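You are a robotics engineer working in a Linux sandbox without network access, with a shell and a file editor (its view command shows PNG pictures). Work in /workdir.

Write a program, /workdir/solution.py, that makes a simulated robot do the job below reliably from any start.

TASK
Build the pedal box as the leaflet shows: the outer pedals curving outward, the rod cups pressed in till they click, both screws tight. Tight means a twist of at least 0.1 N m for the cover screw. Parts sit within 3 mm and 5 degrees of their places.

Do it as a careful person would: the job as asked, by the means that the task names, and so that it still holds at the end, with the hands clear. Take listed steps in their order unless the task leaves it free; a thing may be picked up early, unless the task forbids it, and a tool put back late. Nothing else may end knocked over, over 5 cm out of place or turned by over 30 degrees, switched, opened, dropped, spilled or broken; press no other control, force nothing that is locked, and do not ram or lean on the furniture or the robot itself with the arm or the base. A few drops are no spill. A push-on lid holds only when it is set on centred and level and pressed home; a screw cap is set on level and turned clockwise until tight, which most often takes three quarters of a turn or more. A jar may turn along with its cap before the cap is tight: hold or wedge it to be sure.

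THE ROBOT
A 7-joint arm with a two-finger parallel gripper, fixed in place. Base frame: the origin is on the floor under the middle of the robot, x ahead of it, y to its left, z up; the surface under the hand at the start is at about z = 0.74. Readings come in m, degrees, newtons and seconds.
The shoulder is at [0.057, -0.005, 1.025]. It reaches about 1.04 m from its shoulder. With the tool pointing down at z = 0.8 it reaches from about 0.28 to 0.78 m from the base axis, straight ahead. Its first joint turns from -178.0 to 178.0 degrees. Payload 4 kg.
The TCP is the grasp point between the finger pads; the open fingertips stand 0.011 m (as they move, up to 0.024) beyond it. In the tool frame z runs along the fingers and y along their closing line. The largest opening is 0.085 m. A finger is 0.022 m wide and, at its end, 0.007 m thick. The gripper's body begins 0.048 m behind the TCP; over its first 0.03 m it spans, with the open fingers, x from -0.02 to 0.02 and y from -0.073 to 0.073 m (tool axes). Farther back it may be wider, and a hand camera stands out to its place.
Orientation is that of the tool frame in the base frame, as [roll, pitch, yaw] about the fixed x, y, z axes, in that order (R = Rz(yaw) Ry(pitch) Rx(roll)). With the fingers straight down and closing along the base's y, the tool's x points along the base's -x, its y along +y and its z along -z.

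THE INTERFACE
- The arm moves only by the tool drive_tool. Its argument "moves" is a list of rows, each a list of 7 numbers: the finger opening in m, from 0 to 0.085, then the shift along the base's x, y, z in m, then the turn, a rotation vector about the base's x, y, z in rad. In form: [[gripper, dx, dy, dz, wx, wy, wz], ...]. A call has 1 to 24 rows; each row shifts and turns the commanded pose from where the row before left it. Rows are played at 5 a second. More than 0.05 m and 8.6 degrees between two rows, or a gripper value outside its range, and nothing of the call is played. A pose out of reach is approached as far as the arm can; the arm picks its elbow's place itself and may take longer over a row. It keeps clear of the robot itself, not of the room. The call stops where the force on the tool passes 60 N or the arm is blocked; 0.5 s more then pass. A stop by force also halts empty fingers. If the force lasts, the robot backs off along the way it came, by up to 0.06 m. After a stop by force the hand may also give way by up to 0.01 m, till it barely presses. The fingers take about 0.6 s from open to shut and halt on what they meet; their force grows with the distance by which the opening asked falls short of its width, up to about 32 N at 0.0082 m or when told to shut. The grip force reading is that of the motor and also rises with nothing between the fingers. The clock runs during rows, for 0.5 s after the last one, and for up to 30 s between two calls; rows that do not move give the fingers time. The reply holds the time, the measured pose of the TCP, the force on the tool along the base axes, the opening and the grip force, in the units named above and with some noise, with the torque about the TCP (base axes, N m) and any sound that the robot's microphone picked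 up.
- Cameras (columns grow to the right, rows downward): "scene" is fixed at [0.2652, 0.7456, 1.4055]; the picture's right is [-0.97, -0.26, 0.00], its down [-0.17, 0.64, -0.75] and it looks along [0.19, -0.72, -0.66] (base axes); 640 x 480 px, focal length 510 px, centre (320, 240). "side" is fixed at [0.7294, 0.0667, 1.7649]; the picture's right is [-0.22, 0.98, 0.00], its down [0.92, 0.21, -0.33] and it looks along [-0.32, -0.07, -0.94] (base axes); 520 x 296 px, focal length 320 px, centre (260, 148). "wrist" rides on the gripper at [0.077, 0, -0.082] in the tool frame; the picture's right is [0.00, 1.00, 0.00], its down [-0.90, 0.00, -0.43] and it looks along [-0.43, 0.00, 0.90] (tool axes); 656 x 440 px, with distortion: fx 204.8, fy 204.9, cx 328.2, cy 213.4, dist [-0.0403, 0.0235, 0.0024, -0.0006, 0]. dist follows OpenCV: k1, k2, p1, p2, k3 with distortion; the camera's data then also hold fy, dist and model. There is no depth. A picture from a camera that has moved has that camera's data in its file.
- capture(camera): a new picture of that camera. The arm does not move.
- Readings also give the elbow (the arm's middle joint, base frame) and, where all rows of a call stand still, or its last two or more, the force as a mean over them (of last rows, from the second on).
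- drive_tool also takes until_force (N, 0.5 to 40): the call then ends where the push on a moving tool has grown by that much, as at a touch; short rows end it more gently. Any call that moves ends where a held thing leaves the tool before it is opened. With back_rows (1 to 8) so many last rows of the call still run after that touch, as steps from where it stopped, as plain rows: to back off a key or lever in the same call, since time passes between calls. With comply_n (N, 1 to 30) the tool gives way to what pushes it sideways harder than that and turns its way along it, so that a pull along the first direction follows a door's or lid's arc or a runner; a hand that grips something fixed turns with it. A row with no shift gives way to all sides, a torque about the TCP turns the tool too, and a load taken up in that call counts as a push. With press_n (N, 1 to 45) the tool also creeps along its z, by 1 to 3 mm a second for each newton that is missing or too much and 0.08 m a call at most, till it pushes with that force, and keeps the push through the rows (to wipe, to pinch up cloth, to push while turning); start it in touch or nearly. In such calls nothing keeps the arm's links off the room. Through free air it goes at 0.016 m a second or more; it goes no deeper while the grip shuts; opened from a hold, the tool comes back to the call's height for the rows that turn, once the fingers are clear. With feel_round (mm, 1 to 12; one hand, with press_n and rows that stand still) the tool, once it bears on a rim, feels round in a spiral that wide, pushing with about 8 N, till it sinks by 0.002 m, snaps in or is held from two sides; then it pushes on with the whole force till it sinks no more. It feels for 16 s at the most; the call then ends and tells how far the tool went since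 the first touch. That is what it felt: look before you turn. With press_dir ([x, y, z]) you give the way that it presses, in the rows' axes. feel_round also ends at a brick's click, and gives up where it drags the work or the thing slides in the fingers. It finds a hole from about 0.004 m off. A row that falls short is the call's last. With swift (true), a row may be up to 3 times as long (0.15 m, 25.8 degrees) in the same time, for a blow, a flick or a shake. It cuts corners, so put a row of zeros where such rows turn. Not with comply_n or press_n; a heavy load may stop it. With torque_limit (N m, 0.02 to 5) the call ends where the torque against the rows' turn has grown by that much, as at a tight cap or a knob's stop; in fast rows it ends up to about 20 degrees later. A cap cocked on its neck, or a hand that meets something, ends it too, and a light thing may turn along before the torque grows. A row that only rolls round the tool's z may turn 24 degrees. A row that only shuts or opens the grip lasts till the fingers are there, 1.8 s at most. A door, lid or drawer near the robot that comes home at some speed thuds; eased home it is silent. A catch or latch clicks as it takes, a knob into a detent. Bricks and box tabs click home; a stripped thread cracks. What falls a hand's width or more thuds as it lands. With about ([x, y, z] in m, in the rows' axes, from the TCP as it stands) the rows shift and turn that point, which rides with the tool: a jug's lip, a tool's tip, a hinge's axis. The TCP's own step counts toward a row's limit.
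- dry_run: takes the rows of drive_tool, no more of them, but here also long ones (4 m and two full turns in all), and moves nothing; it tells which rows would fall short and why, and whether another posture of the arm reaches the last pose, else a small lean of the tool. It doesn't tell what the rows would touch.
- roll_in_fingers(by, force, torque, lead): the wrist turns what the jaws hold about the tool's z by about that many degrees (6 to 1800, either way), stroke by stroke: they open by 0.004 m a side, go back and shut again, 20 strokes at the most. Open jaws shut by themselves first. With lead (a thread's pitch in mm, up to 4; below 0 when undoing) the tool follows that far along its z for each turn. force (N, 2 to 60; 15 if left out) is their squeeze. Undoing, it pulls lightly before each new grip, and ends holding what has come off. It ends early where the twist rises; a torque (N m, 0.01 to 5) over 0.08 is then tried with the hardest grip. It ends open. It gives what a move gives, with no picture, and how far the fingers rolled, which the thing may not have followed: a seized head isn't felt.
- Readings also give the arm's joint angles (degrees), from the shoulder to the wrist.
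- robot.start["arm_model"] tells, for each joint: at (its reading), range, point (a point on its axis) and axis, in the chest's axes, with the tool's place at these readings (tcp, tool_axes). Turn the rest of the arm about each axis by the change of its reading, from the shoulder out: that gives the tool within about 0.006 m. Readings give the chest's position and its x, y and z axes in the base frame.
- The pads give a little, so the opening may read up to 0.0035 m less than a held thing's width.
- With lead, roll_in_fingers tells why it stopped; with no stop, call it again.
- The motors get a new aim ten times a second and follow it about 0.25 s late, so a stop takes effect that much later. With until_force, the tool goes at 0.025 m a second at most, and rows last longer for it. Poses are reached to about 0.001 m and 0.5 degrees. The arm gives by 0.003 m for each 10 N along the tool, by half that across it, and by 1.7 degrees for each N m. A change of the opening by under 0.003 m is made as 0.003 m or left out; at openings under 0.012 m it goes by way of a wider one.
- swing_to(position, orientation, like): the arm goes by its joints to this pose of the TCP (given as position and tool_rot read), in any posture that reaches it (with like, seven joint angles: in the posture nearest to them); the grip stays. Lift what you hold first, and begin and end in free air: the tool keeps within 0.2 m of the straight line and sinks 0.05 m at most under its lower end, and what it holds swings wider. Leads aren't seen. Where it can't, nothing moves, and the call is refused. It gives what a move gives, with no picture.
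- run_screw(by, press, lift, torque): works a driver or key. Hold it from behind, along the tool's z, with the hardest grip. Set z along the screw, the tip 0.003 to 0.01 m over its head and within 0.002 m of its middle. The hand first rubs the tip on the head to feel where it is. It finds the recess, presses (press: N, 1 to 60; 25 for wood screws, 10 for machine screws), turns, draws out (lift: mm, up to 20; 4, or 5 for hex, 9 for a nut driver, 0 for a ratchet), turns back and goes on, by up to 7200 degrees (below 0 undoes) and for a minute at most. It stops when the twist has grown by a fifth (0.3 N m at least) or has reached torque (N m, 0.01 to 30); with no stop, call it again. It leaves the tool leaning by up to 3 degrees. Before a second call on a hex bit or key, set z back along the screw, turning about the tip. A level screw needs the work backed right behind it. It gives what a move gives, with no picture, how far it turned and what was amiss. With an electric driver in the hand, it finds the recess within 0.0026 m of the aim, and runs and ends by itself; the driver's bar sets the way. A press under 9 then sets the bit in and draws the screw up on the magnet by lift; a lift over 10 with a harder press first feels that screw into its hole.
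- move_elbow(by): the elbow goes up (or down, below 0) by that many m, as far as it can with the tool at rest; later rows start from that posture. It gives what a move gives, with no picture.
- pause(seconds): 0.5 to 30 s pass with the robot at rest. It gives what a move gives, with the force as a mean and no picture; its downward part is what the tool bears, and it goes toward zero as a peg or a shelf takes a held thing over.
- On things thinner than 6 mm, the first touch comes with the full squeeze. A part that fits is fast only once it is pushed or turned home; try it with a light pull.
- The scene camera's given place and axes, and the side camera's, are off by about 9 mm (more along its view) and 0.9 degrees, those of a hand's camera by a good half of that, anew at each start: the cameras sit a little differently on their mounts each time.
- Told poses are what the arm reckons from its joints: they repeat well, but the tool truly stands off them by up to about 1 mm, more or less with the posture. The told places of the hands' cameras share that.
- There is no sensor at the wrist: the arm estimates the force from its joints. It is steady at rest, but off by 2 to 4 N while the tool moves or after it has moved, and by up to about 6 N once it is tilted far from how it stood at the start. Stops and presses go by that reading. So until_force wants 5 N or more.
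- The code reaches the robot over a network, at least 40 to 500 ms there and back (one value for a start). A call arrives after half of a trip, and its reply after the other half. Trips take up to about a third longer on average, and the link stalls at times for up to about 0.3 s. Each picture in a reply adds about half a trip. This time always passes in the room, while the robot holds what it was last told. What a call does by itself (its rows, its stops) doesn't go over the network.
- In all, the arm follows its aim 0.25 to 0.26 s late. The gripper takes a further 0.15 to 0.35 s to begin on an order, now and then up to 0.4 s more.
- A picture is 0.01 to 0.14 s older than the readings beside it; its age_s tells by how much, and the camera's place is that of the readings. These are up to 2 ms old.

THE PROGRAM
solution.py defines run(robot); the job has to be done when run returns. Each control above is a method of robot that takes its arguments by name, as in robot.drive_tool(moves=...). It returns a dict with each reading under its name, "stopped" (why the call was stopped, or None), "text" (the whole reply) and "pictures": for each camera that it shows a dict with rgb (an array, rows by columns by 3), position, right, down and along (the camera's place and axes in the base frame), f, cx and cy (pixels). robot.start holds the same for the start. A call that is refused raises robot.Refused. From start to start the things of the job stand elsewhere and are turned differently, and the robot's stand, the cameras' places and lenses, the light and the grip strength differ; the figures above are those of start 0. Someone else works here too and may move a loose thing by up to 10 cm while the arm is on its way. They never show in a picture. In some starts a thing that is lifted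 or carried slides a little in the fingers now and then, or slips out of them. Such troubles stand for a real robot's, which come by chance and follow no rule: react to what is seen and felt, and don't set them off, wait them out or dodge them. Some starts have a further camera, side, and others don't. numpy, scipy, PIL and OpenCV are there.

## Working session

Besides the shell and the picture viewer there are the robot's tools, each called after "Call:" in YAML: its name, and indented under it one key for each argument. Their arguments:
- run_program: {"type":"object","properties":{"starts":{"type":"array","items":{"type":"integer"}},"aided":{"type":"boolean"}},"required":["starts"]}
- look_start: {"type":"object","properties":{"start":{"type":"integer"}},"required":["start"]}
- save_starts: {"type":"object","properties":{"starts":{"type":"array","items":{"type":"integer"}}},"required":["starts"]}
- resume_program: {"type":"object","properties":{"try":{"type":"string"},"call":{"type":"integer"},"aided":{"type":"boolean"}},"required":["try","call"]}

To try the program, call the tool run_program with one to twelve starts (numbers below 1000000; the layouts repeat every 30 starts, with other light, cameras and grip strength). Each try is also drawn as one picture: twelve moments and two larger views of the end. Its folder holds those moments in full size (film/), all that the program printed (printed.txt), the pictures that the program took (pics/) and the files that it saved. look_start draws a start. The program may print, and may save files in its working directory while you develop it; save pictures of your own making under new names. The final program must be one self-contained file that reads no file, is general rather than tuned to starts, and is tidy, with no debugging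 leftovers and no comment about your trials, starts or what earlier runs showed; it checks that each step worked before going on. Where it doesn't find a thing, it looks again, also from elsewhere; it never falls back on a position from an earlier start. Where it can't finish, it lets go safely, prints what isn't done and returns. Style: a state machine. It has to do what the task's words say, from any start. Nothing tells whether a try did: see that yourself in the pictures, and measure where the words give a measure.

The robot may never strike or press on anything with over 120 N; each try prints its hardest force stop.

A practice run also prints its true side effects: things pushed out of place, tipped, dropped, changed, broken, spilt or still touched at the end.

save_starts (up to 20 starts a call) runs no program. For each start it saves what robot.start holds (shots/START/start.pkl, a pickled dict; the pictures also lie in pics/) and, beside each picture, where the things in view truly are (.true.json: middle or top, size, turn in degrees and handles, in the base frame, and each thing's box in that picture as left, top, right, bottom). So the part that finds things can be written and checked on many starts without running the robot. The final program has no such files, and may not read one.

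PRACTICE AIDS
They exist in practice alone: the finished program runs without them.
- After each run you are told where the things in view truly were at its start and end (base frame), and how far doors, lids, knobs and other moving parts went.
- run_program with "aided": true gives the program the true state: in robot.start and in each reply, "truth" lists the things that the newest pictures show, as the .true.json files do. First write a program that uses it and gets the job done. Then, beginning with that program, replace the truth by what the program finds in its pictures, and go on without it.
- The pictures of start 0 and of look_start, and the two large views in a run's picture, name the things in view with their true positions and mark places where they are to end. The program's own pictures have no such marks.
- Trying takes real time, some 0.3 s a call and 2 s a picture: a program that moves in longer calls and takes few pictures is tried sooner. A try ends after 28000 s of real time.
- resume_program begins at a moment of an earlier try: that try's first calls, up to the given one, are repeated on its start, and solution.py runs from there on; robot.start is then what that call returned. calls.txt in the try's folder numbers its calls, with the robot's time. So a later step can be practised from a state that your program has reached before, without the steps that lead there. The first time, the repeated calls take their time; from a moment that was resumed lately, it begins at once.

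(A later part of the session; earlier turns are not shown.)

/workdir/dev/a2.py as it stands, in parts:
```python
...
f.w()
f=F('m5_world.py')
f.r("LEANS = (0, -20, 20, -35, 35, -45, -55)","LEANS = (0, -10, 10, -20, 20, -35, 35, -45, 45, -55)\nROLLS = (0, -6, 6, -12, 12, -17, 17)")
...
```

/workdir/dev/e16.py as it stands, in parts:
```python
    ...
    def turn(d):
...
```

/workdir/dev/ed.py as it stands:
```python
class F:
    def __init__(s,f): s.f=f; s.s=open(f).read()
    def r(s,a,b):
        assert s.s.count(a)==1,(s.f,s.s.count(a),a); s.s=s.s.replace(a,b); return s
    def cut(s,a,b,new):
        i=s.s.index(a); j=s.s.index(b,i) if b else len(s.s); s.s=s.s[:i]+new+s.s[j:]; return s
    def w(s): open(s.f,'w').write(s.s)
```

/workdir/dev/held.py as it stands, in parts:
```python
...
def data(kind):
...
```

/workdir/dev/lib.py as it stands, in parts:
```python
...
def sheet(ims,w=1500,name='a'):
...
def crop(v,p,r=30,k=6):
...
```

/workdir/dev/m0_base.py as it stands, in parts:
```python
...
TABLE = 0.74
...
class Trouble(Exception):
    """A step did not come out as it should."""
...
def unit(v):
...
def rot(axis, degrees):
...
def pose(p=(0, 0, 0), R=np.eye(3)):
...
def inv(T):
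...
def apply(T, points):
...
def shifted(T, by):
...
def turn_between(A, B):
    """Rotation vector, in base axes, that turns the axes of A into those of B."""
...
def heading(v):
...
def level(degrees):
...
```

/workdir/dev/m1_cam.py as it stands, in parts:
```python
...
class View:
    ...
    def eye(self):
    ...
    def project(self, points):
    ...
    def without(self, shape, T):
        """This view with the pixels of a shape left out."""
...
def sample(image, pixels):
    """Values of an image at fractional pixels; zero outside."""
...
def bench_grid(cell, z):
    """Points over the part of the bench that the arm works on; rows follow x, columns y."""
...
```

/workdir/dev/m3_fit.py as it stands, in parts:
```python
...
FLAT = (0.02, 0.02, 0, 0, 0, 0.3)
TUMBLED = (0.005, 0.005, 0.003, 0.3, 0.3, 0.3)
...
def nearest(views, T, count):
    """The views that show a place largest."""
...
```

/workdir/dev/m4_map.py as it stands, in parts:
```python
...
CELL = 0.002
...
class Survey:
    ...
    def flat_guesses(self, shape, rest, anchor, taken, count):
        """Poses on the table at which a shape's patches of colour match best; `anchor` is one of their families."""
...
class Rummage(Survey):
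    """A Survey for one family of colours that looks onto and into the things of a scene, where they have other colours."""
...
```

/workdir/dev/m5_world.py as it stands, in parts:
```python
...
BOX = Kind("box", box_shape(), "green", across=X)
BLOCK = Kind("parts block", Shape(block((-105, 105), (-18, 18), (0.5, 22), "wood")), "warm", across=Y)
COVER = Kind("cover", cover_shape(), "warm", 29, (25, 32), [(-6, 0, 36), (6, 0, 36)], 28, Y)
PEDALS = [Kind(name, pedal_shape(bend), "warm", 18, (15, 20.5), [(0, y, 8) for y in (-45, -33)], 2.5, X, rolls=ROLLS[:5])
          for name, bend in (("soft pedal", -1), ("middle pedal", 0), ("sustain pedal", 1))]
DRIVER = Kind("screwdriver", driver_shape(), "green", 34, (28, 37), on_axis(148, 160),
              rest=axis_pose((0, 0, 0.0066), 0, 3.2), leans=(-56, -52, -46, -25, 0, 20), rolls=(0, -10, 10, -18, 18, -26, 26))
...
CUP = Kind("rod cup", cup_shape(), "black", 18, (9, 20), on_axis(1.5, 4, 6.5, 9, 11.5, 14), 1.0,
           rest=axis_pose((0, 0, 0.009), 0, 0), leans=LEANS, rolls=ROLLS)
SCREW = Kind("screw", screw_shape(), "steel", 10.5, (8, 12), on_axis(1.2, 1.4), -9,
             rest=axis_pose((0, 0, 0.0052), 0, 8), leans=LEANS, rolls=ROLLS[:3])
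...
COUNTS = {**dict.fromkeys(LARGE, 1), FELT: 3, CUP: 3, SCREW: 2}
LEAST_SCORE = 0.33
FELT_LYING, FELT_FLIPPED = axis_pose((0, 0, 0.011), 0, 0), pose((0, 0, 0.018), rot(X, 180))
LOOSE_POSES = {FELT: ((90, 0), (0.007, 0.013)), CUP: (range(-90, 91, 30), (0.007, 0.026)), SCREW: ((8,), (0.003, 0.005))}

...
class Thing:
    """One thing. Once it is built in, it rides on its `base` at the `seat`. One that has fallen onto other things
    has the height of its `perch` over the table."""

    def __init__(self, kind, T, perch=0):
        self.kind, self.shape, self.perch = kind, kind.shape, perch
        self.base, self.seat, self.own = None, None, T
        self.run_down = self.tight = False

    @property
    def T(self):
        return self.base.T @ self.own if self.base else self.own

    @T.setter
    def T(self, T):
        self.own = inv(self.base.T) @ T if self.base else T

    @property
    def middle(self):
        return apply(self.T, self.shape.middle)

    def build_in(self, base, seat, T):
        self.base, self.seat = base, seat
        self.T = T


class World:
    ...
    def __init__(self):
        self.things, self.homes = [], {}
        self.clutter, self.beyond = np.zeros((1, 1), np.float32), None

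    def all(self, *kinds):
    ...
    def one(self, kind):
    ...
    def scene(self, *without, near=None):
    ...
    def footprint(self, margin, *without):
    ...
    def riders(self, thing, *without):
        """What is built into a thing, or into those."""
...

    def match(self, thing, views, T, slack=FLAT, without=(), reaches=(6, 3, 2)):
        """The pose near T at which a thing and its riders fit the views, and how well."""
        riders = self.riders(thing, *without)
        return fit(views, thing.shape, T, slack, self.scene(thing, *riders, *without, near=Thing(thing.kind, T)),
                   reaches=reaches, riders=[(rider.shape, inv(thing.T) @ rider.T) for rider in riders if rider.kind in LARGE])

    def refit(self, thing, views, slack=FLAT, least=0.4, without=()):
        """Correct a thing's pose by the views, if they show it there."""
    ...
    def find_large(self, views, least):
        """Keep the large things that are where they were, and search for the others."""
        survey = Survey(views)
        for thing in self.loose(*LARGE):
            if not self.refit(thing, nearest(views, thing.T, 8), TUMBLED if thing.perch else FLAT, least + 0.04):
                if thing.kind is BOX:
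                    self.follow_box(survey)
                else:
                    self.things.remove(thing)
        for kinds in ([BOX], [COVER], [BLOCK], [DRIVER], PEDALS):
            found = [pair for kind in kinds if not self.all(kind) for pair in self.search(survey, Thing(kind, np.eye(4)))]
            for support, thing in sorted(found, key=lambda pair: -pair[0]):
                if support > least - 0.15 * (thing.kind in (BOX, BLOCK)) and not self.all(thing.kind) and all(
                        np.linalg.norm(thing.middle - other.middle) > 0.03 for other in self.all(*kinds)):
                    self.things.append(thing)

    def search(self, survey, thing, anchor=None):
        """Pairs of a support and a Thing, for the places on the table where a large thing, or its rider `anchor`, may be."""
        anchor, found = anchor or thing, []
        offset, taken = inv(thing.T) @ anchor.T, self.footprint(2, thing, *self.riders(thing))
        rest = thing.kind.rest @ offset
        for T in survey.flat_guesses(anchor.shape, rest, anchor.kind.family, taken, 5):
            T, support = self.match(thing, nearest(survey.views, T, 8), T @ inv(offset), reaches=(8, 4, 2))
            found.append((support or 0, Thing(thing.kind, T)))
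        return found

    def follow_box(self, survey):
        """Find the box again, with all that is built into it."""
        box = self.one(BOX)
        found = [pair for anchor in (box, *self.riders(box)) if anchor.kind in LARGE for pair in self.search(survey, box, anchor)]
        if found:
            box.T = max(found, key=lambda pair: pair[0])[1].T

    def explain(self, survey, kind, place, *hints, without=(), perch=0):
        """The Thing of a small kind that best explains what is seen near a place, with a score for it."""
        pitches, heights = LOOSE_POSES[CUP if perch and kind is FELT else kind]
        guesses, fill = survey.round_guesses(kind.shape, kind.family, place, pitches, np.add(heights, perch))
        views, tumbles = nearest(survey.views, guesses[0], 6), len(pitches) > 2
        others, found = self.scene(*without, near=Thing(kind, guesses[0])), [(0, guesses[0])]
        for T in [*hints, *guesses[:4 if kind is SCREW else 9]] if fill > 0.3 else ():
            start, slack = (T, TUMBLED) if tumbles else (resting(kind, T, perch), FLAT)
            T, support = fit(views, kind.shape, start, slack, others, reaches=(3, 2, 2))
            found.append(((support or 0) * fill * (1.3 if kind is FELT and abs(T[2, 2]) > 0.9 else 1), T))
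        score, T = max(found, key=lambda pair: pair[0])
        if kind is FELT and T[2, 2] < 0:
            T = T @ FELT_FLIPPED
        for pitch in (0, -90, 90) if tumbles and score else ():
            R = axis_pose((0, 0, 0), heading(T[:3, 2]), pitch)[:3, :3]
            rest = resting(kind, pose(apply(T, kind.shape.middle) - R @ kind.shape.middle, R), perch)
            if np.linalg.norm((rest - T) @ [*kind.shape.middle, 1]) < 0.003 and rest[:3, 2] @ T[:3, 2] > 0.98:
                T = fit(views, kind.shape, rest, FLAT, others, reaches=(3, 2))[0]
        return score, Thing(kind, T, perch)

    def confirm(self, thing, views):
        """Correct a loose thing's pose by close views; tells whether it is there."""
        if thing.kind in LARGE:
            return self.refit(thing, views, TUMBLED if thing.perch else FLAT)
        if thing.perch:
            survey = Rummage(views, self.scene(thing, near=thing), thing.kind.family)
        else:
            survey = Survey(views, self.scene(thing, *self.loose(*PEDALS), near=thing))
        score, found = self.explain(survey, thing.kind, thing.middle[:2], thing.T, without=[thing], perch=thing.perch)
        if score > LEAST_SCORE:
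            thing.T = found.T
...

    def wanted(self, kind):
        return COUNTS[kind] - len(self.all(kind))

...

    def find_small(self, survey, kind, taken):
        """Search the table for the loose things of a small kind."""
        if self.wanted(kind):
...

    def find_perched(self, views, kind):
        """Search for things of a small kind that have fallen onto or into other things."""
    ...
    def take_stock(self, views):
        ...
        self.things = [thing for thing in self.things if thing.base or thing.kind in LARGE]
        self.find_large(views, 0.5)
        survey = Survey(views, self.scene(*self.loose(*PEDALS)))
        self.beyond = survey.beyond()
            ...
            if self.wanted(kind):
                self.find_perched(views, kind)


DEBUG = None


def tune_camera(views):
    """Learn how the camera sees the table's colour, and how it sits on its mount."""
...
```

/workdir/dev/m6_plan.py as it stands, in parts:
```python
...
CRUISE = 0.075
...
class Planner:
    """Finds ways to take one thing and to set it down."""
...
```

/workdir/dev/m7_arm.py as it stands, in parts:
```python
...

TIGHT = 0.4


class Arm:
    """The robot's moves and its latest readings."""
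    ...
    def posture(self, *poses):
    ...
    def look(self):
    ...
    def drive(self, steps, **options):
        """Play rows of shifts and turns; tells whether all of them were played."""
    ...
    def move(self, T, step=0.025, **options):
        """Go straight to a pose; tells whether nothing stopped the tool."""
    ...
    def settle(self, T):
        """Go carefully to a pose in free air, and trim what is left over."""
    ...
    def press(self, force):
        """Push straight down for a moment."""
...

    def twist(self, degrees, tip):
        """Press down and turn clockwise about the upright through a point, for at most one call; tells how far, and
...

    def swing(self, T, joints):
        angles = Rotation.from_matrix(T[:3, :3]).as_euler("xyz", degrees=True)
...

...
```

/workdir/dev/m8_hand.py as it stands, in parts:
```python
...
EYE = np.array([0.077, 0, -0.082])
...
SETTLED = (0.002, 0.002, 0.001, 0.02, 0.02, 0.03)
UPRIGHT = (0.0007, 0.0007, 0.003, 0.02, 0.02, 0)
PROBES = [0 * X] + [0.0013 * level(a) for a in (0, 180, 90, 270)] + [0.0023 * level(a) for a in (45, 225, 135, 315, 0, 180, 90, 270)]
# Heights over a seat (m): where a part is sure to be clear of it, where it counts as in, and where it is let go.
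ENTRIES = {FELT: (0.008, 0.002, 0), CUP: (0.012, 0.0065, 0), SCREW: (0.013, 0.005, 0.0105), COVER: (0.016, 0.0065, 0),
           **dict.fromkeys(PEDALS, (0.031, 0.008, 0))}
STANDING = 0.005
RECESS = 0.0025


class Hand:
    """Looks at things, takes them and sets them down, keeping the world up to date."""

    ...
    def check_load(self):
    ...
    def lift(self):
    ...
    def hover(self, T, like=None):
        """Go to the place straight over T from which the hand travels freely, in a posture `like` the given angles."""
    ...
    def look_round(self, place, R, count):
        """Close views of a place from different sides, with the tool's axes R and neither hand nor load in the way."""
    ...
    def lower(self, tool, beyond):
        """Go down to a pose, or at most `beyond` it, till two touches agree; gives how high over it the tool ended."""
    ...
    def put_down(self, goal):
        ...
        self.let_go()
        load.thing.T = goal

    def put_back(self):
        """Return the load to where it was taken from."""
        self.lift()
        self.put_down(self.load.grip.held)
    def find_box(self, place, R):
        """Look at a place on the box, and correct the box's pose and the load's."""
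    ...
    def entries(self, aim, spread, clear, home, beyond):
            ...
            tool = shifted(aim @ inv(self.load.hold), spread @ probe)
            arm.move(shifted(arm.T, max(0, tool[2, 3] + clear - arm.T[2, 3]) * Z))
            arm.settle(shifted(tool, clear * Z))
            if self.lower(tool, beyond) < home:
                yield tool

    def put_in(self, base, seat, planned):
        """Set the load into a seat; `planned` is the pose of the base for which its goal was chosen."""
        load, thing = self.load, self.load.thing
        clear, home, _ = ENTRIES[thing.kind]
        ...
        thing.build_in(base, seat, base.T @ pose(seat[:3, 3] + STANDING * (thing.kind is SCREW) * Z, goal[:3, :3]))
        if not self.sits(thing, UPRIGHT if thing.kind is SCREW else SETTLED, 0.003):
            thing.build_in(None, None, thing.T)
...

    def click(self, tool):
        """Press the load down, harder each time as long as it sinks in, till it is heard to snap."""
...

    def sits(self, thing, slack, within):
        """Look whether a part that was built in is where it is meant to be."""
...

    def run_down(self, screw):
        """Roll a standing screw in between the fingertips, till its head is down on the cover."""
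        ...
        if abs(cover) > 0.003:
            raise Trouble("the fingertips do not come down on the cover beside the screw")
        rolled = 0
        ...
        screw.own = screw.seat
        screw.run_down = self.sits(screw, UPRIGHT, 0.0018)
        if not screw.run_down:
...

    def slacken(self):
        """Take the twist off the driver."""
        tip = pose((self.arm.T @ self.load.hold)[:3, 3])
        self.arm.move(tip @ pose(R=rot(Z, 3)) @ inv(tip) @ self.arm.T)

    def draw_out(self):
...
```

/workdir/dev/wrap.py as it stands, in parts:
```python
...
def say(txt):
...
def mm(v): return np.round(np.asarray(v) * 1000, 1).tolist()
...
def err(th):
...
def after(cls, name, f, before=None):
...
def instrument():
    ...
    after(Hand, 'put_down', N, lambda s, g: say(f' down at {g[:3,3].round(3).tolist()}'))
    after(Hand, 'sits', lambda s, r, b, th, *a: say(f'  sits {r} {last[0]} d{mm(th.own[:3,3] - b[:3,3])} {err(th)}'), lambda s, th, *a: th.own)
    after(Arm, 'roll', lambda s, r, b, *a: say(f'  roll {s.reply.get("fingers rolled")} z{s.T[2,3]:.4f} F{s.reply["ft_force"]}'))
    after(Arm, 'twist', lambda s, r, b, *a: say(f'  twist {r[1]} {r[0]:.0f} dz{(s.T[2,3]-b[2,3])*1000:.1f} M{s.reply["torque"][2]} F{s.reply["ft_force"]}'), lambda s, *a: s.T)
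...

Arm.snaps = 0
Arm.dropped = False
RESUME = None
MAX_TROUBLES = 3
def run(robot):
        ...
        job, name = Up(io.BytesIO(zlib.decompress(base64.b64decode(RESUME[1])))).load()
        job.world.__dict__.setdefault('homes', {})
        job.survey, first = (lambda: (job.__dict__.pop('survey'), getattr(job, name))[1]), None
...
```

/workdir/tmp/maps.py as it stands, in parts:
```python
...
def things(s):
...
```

```bash
cd /workdir/dev; cat > /tmp/e.py <<'EOF'
from ed import F
f=F('m5_world.py')
f.r('''        self.base, self.seat = base, seat
        self.T = T
''','''        self.base, self.seat, self.perch = base, seat, 0
        self.T = T
''')
f.r('''        self.things, self.homes = [], {}
''','''        self.things, self.doubted, self.homes = [], [], {}
''')
f.r('''    def match(self, thing''','''    def doubt(self, thing):
        """Count a part as loose again. It goes back to its seat if the next survey finds it nowhere else."""
        self.doubted.append((thing, thing.base, thing.seat, thing.own))
        thing.build_in(None, None, thing.T)
        thing.perch, thing.run_down = thing.T[2, 3] - TABLE, False

    def match(self, thing''')
f.cut('''        for kinds in ([BOX], [COVER]''','''    def follow_box''','''        for kinds in ([BOX], [COVER], [BLOCK], [DRIVER], PEDALS):
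            self.admit([pair for kind in kinds if self.wanted(kind) for pair in self.search(survey, Thing(kind, np.eye(4)))],
                       least - 0.15 * (kinds[0] in (BOX, BLOCK)))
        return survey

    def search(self, survey, thing, anchor=None):
        """Pairs of a support and a Thing, for the places where a large thing, or its rider `anchor`, may be."""
        anchor, found = anchor or thing, []
        offset = inv(thing.T) @ anchor.T
        rest = shifted(thing.kind.rest @ offset, thing.perch * Z)
        taken = self.footprint(2, thing, *self.riders(thing)) & (not thing.perch)
        for T in survey.flat_guesses(anchor.shape, rest, anchor.kind.family, taken, 5):
            T, support = self.match(thing, nearest(survey.views, T, 8), T @ inv(offset), thing.slack, reaches=(8, 4, 2))
            found.append((support or 0, Thing(thing.kind, T, thing.perch)))
        return found

''')
f.r("TUMBLED if thing.perch else FLAT, least + 0.04)","thing.slack, least + 0.04)")
f.r("return self.refit(thing, views, TUMBLED if thing.perch else FLAT)","return self.refit(thing, views, thing.slack)")
f.r('''    def build_in(self''','''    @property
    def slack(self):
        return TUMBLED if self.perch else FLAT

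    def build_in(self''')
f.r('''        return score, Thing(kind, T, perch)
''','''        return score * (1.22 if perch else 1), Thing(kind, T, perch)
''')
f.cut('''    def wanted(self''','''    def find_small''','''    def toppled(self, screw, views):
        """Whether a screw that should be in its hole rather lies on the cover."""
        survey, perch = Rummage(views, self.scene(screw, near=screw), SCREW.family), (screw.base.T @ screw.seat)[2, 3] - TABLE
        return self.explain(survey, SCREW, screw.middle[:2], without=[screw], perch=perch)[0] > LEAST_SCORE

    def wanted(self, kind):
        return COUNTS[kind] - len(self.all(kind))

    def admit(self, found, least=LEAST_SCORE):
        """Add the best of some pairs of a score and a Thing."""
        for score, thing in sorted(found, key=lambda pair: -pair[0]):
            if DEBUG is not None: DEBUG.append((thing.kind.name, score, thing.middle))
            alike, apart = (PEDALS, 0.03) if thing.kind in PEDALS else ([thing.kind], 0.012)
            if score > least and self.wanted(thing.kind) and all(
                    np.linalg.norm(thing.middle - other.middle) > apart for other in self.all(*alike)):
                self.things.append(thing)

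''')
f.r('''        self.find_large(views, 0.5)
''','''        survey = self.find_large(views, 0.5)
        for perch in PERCHES:
            self.admit([pair for kind in (COVER, DRIVER, *PEDALS) if self.wanted(kind)
                        for pair in self.search(survey, Thing(kind, np.eye(4), perch))], 0.52)
''')
f.r('''                self.find_perched(views, kind)
''','''                self.find_perched(views, kind)
        while self.doubted:
            thing, base, seat, own = self.doubted.pop()
            if self.wanted(thing.kind):
                thing.build_in(base, seat, base.T @ own)
                self.things.append(thing)
''')
f.r("LEAST_SCORE = 0.33\n","LEAST_SCORE = 0.33\nPERCHES = (0.008, 0.028, 0.058)\n")
f.w()

f=F('m7_arm.py')
f.r("TIGHT = 0.4\n\n\n","")
f.cut("    def twist(self","    def swing",'''    def twist(self, degrees, tip, torque):
        """Press down and turn clockwise about the upright through a point, for at most one call; tells how far, and
        whether the twist rose by `torque`."""
        self.press(12)
        before = self.T
        self.drive([[0, 0, 0, 0, 0, -math.radians(3)]] * min(24, math.ceil(degrees / 3)), about=(tip - self.T[:3, 3]).tolist(),
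                   press_n=12, press_dir=[0, 0, -1], torque_limit=torque)
        return math.degrees(turn_between(self.T, before)[2]), "torque" in (self.reply["stopped"] or "")

''')
f.w()

f=F('m8_hand.py')
f.r("SCREW: (0.013, 0.005, 0.0105)","SCREW: (0.017, 0.005, 0.0105)")
f.r("RECESS = 0.0025\n","RECESS = 0.0025\nTIGHT, TIGHTEST = 0.4, 0.85\n")
f.r("UPRIGHT = (0.0007, 0.0007, 0.003, 0.02, 0.02, 0)\n","UPRIGHT = (0.0007, 0.0007, 0.003, 0.02, 0.02, 0)\nCENTRED = (0.001, 0.001, 0, 0, 0, 0)\n")
f.r('''class Hand:
''','''def find_tip(view, T):
    """Where a view shows the black tip of the driver, which is about at T, before the bare table."""
    tip, steps = T[:3, 3], np.arange(-0.018, 0.0181, 0.00025)
    ray = unit(tip - view.eye)
    across = unit(np.cross(T[:3, 2], ray))
    along = np.cross(ray, across)
    patch = sample(view.tones, view.project(tip + steps[:, None, None] * along + steps[:, None] * across))[..., 1]
    labels, _ = ndimage.label(patch < 0.62 * np.median(patch))
    cells = np.argwhere((labels > 0) & (labels == labels.flat[patch.argmin()]))
    if len(cells) < 100 or cells[:, 0].min() == 0:
        raise Trouble("the screwdriver's tip is not to be seen")
    end = cells[:, 0].min()
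    return tip + (steps[end] - 0.0004) * along + steps[cells[cells[:, 0] < end + 16, 1]].mean() * across


class Hand:
''')
f.r('''        load.thing.T = goal

''','''        load.thing.T = goal
        if goal is not load.grip.held:
            load.thing.perch = 0

''')
f.r('''            arm.move(shifted(arm.T, max(0, tool[2, 3] + clear - arm.T[2, 3]) * Z))
            arm.settle(shifted(tool, clear * Z))
            if self.lower(tool, beyond) < home:
                yield tool
''','''            arm.settle(shifted(tool, clear * Z))
            height = self.lower(tool, beyond)
            if height < home:
                yield tool
            clear = max(clear, height + 0.004)
            arm.move(shifted(arm.T, (tool[2, 3] + clear - arm.T[2, 3]) * Z))
''')
f.cut("        if not self.sits(thing, UPRIGHT if thing.kind is SCREW","    def click",'''        self.check_seat(base if thing.kind is CUP else thing, 0.003)

''')
f.cut("    def sits(self","    def run_down",'''    def check_seat(self, thing, within):
        """Look whether a part that was built in is where it is meant to be."""
        world, meant, screw = self.world, thing.own, thing.kind is SCREW
        for count in (2, 4):
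            views = self.look_round(thing.middle, self.arm.T[:3, :3], count)
            world.refit(world.one(BOX), views, without=[thing])
            if (not (screw and world.toppled(thing, views)) and world.refit(thing, views, UPRIGHT if screw else SETTLED, 0.3)
                    and np.linalg.norm(thing.own[:3, 3] - meant[:3, 3]) < within):
                return
            thing.own = meant
        raise self.doubt(thing, f"the {thing.kind.name} does not sit in its seat")

    def doubt(self, thing, words):
        self.world.doubt(thing)
        return Trouble(words)

''')
f.r('''raise Trouble("the fingertips do not come down on the cover beside the screw")''','''raise self.doubt(screw, "the fingertips do not come down on the cover beside the screw")''')
f.cut("        screw.run_down = self.sits","    def slacken",'''        self.check_seat(screw, 0.0018)
        screw.run_down = True

    def tighten(self, screw):
        """Set the driver into a screw's recess, and turn it stroke by stroke till the twist rises."""
        load = self.load
        strokes, _ = Planner(self.world, self.arm, load.thing).strokes(screw.T[:3, 3], load.hold)
        for home, (R, joints, degrees) in itertools.product((0.001, 0.001, 0.0003, 0.004), strokes):
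            screw.own, axes = screw.seat, R @ load.hold[:3, :3].T
            self.world.refit(screw.base, self.find_box(screw.T[:3, 3], axes), SETTLED)
            self.sight_tip(pose(screw.T[:3, 3], R), joints)
            self.gauge(pose(screw.T[:3, 3] + 0.011 * level(heading(axes[:, 1])), R), joints)
            view = self.look()
            self.world.refit(screw, [view.without(DRIVER.shape, view.tool @ load.hold)], CENTRED, without=[load.thing])
            self.arm.move(shifted(self.arm.T, 0.01 * Z))
            entries = self.entries(pose(screw.T[:3, 3] + RECESS * Z, R), 1.2 * rot(Z, heading(axes[:, 0])), 0.007, home, 0.003)
            if next(entries, None) is not None:
                screw.tight = self.wrench(degrees)
                self.draw_out()
            if screw.tight:
                return self.lift()
        raise self.doubt(screw, "a screw does not come tight")

    def sight_tip(self, T, joints):
        """Hold the driver as at T, but over the nearest bare piece of table, and see on which ray its tip lies."""
        world, load = self.world, self.load
        ray = T[:3, 3] - apply(T @ inv(load.hold), EYE)
        space = ndimage.distance_transform_edt(~(world.footprint(0, load.thing) | (world.clutter > 0) | world.beyond))
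        tips = bench_grid(CELL, TABLE + CRUISE / 2)[::8, ::8][space[::8, ::8] * CELL > 0.045] + ray * CRUISE / 2 / ray[2]
        for tip in tips[np.argsort(np.linalg.norm(tips - T[:3, 3], axis=1))]:
            if self.arm.posture(tool := pose(tip, T[:3, :3]) @ inv(load.hold)):
                self.hover(tool, joints)
                view = self.look()
                return self.place_tip(apply(inv(view.tool), find_tip(view, view.tool @ load.hold)))

    def gauge(self, place, joints):
        """Touch a place on the cover with the driver's tip, to learn how far along its ray the tip is."""
        arm, load = self.arm, self.load
        tool, ray = place @ inv(load.hold), load.hold[:3, 3] - EYE
        self.hover(tool, joints)
        arm.settle(shifted(tool, 0.012 * Z))
        longer = self.lower(tool, 0.007)
        if abs(longer) > 0.006:
            raise Trouble("the screwdriver has shifted in the fingers")
        self.place_tip(load.hold[:3, 3] - ray * longer / (tool[2, :3] @ ray))

    def place_tip(self, tip):
        """Take the driver's tip to be at a place in the tool's frame, with the handle still between the pads."""
        hold = self.load.hold
        shaft = unit(apply(hold, DRIVER.contacts.mean(axis=0)) - tip)
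        self.load.hold = pose(tip, Rotation.from_rotvec(np.cross(hold[:3, 2], shaft)).as_matrix() @ hold[:3, :3])

    def wrench(self, degrees):
        """Turn the driver by up to so many degrees. Where the twist stops it twice at the same angle, give it a last,
        harder turn; tells whether it came to that."""
        was_stopped = False
        while degrees > 6 or was_stopped and degrees > -6:
            turned, stopped = self.arm.twist(max(degrees, 15), self.tip, TIGHT)
            self.check_load()
            if stopped and was_stopped and turned < 12:
                self.arm.twist(15, self.tip, TIGHTEST)
                return True
            if stopped:
                self.slacken()
            was_stopped, degrees = stopped, degrees - max(turned, 3)
        return False

    @property
    def tip(self):
        return (self.arm.T @ self.load.hold)[:3, 3]

''')
f.r('''        tip = pose((self.arm.T @ self.load.hold)[:3, 3])
        self.arm.move(tip @ pose(R=rot(Z, 3)) @ inv(tip) @ self.arm.T)''','''        self.arm.move(pose(self.tip, rot(Z, 3)) @ pose(-self.tip) @ self.arm.T)''')
f.w()

f=F('wrap.py')
f.r("""    after(Hand, 'sits', lambda s, r, b, th, *a: say(f'  sits {r} {last[0]} d{mm(th.own[:3,3] - b[:3,3])} {err(th)}'), lambda s, th, *a: th.own)
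""","""    after(Hand, 'check_seat', lambda s, r, b, th, *a: say(f'  sits {last[0]} d{mm(th.own[:3,3] - b[:3,3])} {err(th)}'), lambda s, th, *a: th.own)
    after(Hand, 'place_tip', lambda s, r, b, *a: say(f'  tip d{mm(s.arm.T[:3,:3] @ (s.load.hold[:3,3] - b[:3,3]))}'), lambda s, *a: s.load.hold)
    after(World, 'refit', lambda s, r, b, th, v, sl=0, *a, **k: sl is CENTRED and say(f'  head {last[0]} d{mm(th.middle - b)} {err(th)}'), lambda s, th, *a, **k: th.middle)
    after(World, 'toppled', lambda s, r, b, *a: r and say('  toppled'))
""")
f.r("job.world.__dict__.setdefault('homes', {})","job.world.__dict__.setdefault('doubted', [])")
f.r("Arm.snaps = 0\nArm.dropped = False\n","Thing.perch = 0\n")
f.w()
EOF
PYTHONPATH=. python /tmp/e.py && cat > t9.py <<'EOF'
from held import *
ims=[]
for s in data(DRIVER):
    v=s['view']; T=v.tool@s['after']; ray=unit(T[:3,3]-v.eye)
    try: tip=find_tip(v,T); r=np.round((apply(inv(v.tool),tip)-s['after'][:3,3])*1000,1)
    except Trouble: tip=None; r=None
    print(s['run'][-7:],s['n'],'dist',round(np.linalg.norm(T[:3,3]-v.eye),3),'ray',ray.round(2),'ang',round(math.degrees(math.acos(abs(ray@T[:3,2])))),r)
    im=crop(v,T[:3,3],20,5)
    if tip is not None: cv2.circle(im,tuple(((v.project(tip)-v.project(T[:3,3])+20)*5).round().astype(int).tolist()),2,(0,0,255),-1)
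    cv2.putText(im,str(s['n']),(3,14),0,.5,(0,255,255)); ims.append(im)
sheet(ims,1420)
EOF
python t9.py
```

```text
start13 1188 dist 0.23 ray [ 0.02  0.8  -0.6 ] ang 33 [-0.6  0.3  0. ]
start13 1304 dist 0.233 ray [ 0.   0.8 -0.6] ang 32 [ 0.6 -1.  -0. ]
start13 1329 dist 0.232 ray [-0.54 -0.01 -0.84] ang 33 None
_start3 1010 dist 0.225 ray [-0.09  0.8  -0.59] ang 33 [-0.6  0.9  0. ]
_start3 1020 dist 0.228 ray [-0.35  0.43 -0.83] ang 32 [ 2.1  0.3 -0. ]
_start3 1040 dist 0.228 ray [ 0.52 -0.1  -0.85] ang 32 [ 2.2 -0.  -0. ]
_start3 1057 dist 0.228 ray [-0.09  0.81 -0.57] ang 33 [-1.1 -0.7  0. ]
_start4 849 dist 0.22 ray [ 0.24  0.79 -0.56] ang 30 [ 0.1 -1.9  0. ]
_start4 865 dist 0.221 ray [ 0.51  0.   -0.86] ang 30 [ 3.4 -1.2 -0.2]
_start4 891 dist 0.221 ray [-0.44  0.24 -0.87] ang 30 [ 2.4 -0.9 -0.1]
_start4 910 dist 0.221 ray [ 0.24  0.8  -0.55] ang 30 [ 2.1 -0.6 -0.1]
_start2 863 dist 0.222 ray [ 0.11  0.81 -0.57] ang 32 [-1.1  0.1  0.1]
_start2 874 dist 0.225 ray [-0.27  0.46 -0.84] ang 31 [ 1.4 -0.4 -0.1]
_start2 909 dist 0.226 ray [ 0.51 -0.09 -0.86] ang 31 [ 4.9 -0.3 -0.2]
_start2 1002 dist 0.224 ray [ 0.1   0.82 -0.56] ang 32 [ 2.4 -2.6 -0.1]
_start6 1264 dist 0.134 ray [ 0.03  0.6  -0.8 ] ang 52 None
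_start6 1270 dist 0.132 ray [ 0.55 -0.2  -0.81] ang 52 None
_start6 1297 dist 0.228 ray [ 0.77 -0.28 -0.57] ang 30 [ 0.1 -0.1  0. ]
_start6 1307 dist 0.229 ray [-0.39  0.33 -0.86] ang 30 [1.9 0.2 0. ]
_start6 1344 dist 0.231 ray [ 0.49  0.09 -0.87] ang 30 None
_start6 1428 dist 0.226 ray [ 0.79 -0.28 -0.54] ang 32 [-0.9 -0.6  0. ]
_start6 1455 dist 0.134 ray [ 0.53 -0.2  -0.82] ang 51 None
_start6 1461 dist 0.134 ray [ 0.03  0.65 -0.76] ang 51 None
```

View /workdir/tmp/a.png

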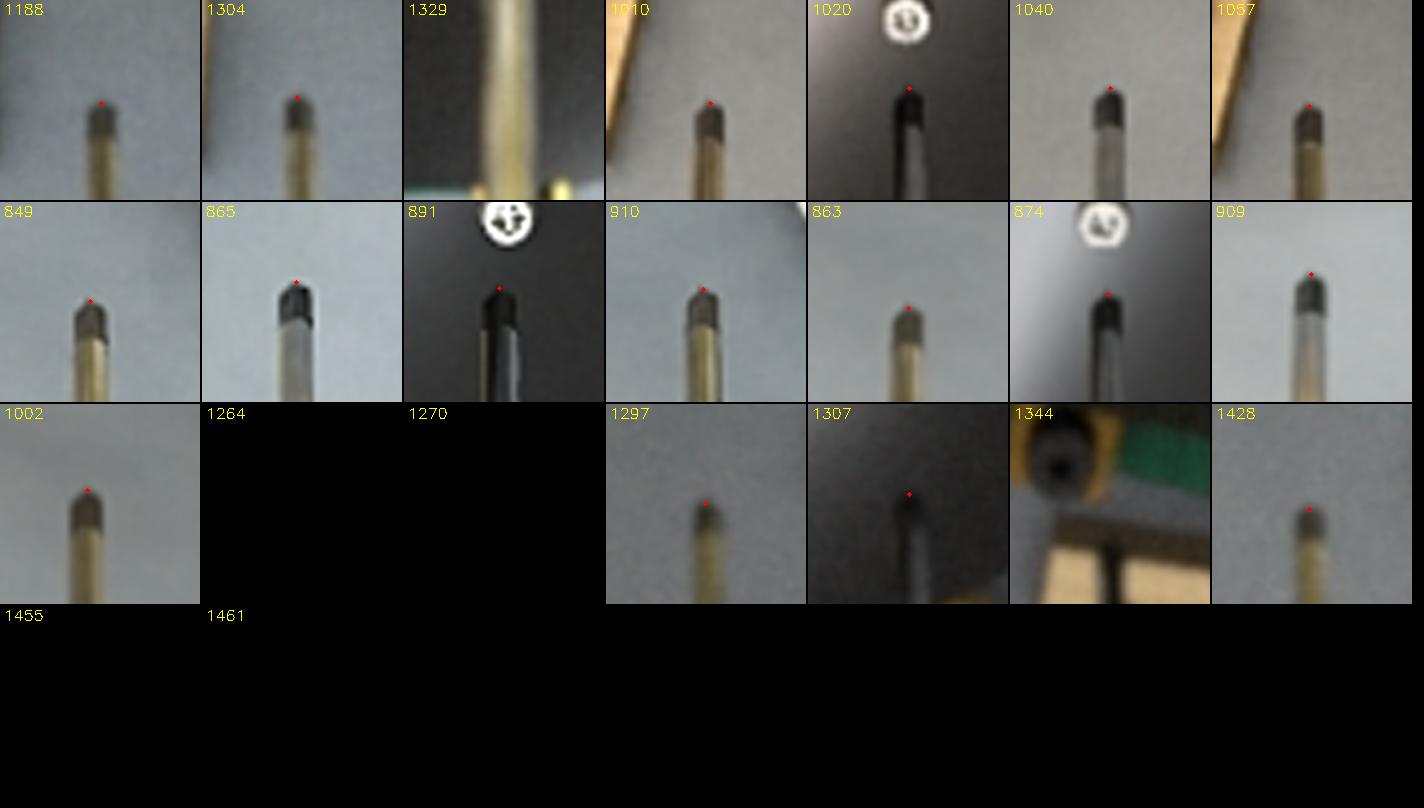

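```bash
cd /workdir/dev; cat > /tmp/e.py <<'EOF'
from ed import F
f=F('m8_hand.py')
f.r("patch < 0.62 * np.median(patch))","patch < (patch.min() + np.median(patch)) / 2)")
f.r("if len(cells) < 100 or cells[:, 0].min() == 0:","if len(cells) < 100 or cells[:, 0].min() == 0 or patch.min() > 0.8 * np.median(patch):")
f.w()
EOF
PYTHONPATH=. python /tmp/e.py; python t9.py | awk '{print $1,$2,$(NF-2),$(NF-1),$NF}' | head -8; cat t.py; timeout 560 python t.py small 2>&1 | cut -c1-200
```

```text
start13 1188 0.3 0. ]
start13 1304 -1. -0. ]
start13 1329 ang 33 None
_start3 1010 0.8 0. ]
_start3 1020 0.2 -0. ]
_start3 1040 -0. -0. ]
_start3 1057 -0.7 0. ]
_start4 849 -1.8 -0. ]
from lib import *
import lib
def one(st):
    mode=sys.argv[1]; lib.DEBUG=[]
    s,cam,V,truth=survey(st,cal=mode!='cal'); w=world_of(st) if mode=='small' else World(); t0=time.time()
    w.take_stock(V)
    pickle.dump((cam.correction,cam.hue),open(f'../tmp/cal{st}.pkl','wb'))
    pickle.dump(([(t.kind.name,t.T) for t in w.things],w.clutter,w.beyond),open(f'../tmp/world{st}.pkl','wb'))
    o=''
    for k in (FELT,CUP,SCREW):
        ts=[t['centre'] for t in truth if KD.get(t['name']) is k]; c=[(sc,[np.linalg.norm(m-t) for t in ts]) for n,sc,m in lib.DEBUG if n==k.name]
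        o+=f" {min(max([sc for sc,d in c if d[i]<.008]+[0]) for i in range(len(ts))):.2f}/{max([sc for sc,d in c if min(d)>.014]+[0]):.2f}"
    c=compare(w,truth)
    return f'{st} {time.time()-t0:.0f}s{o} {c if c[0] or c[1] else ""}'
sts=[int(a) for a in sys.argv[2:]] or range(30)
pmap(one,sts)
for k in range(2): sheet([cv2.resize(hmap(world_of(st),st),None,fx=.95,fy=.95) for st in range(15*k,15*k+15)],1620,'ab'[k])
0 8s 0.58/0.17 0.67/0.27 0.47/0.13 
1 11s 0.77/0.15 0.54/0.20 0.61/0.20 
2 8s 0.57/0.11 0.56/0.20 0.45/0.24 
3 9s 0.73/0.18 0.55/0.28 0.66/0.28 
4 8s 0.82/0.16 0.67/0.21 0.60/0.24 
5 9s 0.70/0.20 0.63/0.28 0.47/0.17 
6 9s 0.78/0.17 0.54/0.22 0.53/0.05 
7 9s 0.79/0.20 0.49/0.24 0.50/0.09 
8 9s 0.73/0.17 0.52/0.24 0.64/0.09 
9 9s 0.76/0.16 0.58/0.20 0.49/0.23 
10 7s 0.71/0.20 0.45/0.26 0.59/0.00 
11 8s 0.86/0.16 0.41/0.25 0.58/0.06 
12 8s 0.76/0.17 0.57/0.25 0.60/0.27 
13 8s 0.76/0.18 0.62/0.30 0.44/0.18 
14 8s 0.66/0.17 0.53/0.20 0.55/0.23 
15 8s 0.76/0.18 0.55/0.12 0.61/0.07 
16 8s 0.78/0.15 0.56/0.02 0.48/0.14 
17 8s 0.72/0.18 0.49/0.17 0.50/0.25 (['sustain pedal [-3, 0, 0]'], [])
18 8s 0.52/0.19 0.58/0.23 0.59/0.20 
19 8s 0.75/0.17 0.67/0.24 0.43/0.15 
20 7s 0.71/0.19 0.52/0.25 0.53/0.00 
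21 8s 0.79/0.19 0.64/0.25 0.47/0.06 
22 8s 0.72/0.14 0.52/0.23 0.61/0.13 
23 7s 0.64/0.15 0.44/0.19 0.59/0.16 
24 8s 0.67/0.16 0.71/0.25 0.47/0.17 
25 8s 0.63/0.19 0.58/0.11 0.68/0.10 
26 9s 0.67/0.22 0.69/0.30 0.47/0.25 
27 7s 0.64/0.18 0.53/0.24 0.66/0.00 
28 9s 0.76/0.12 0.57/0.18 0.57/0.33 
29 7s 0.79/0.18 0.50/0.23 0.60/0.07 
```

```bash
cd /workdir/dev
python mk.py t=10
```

```text
(no output)
```

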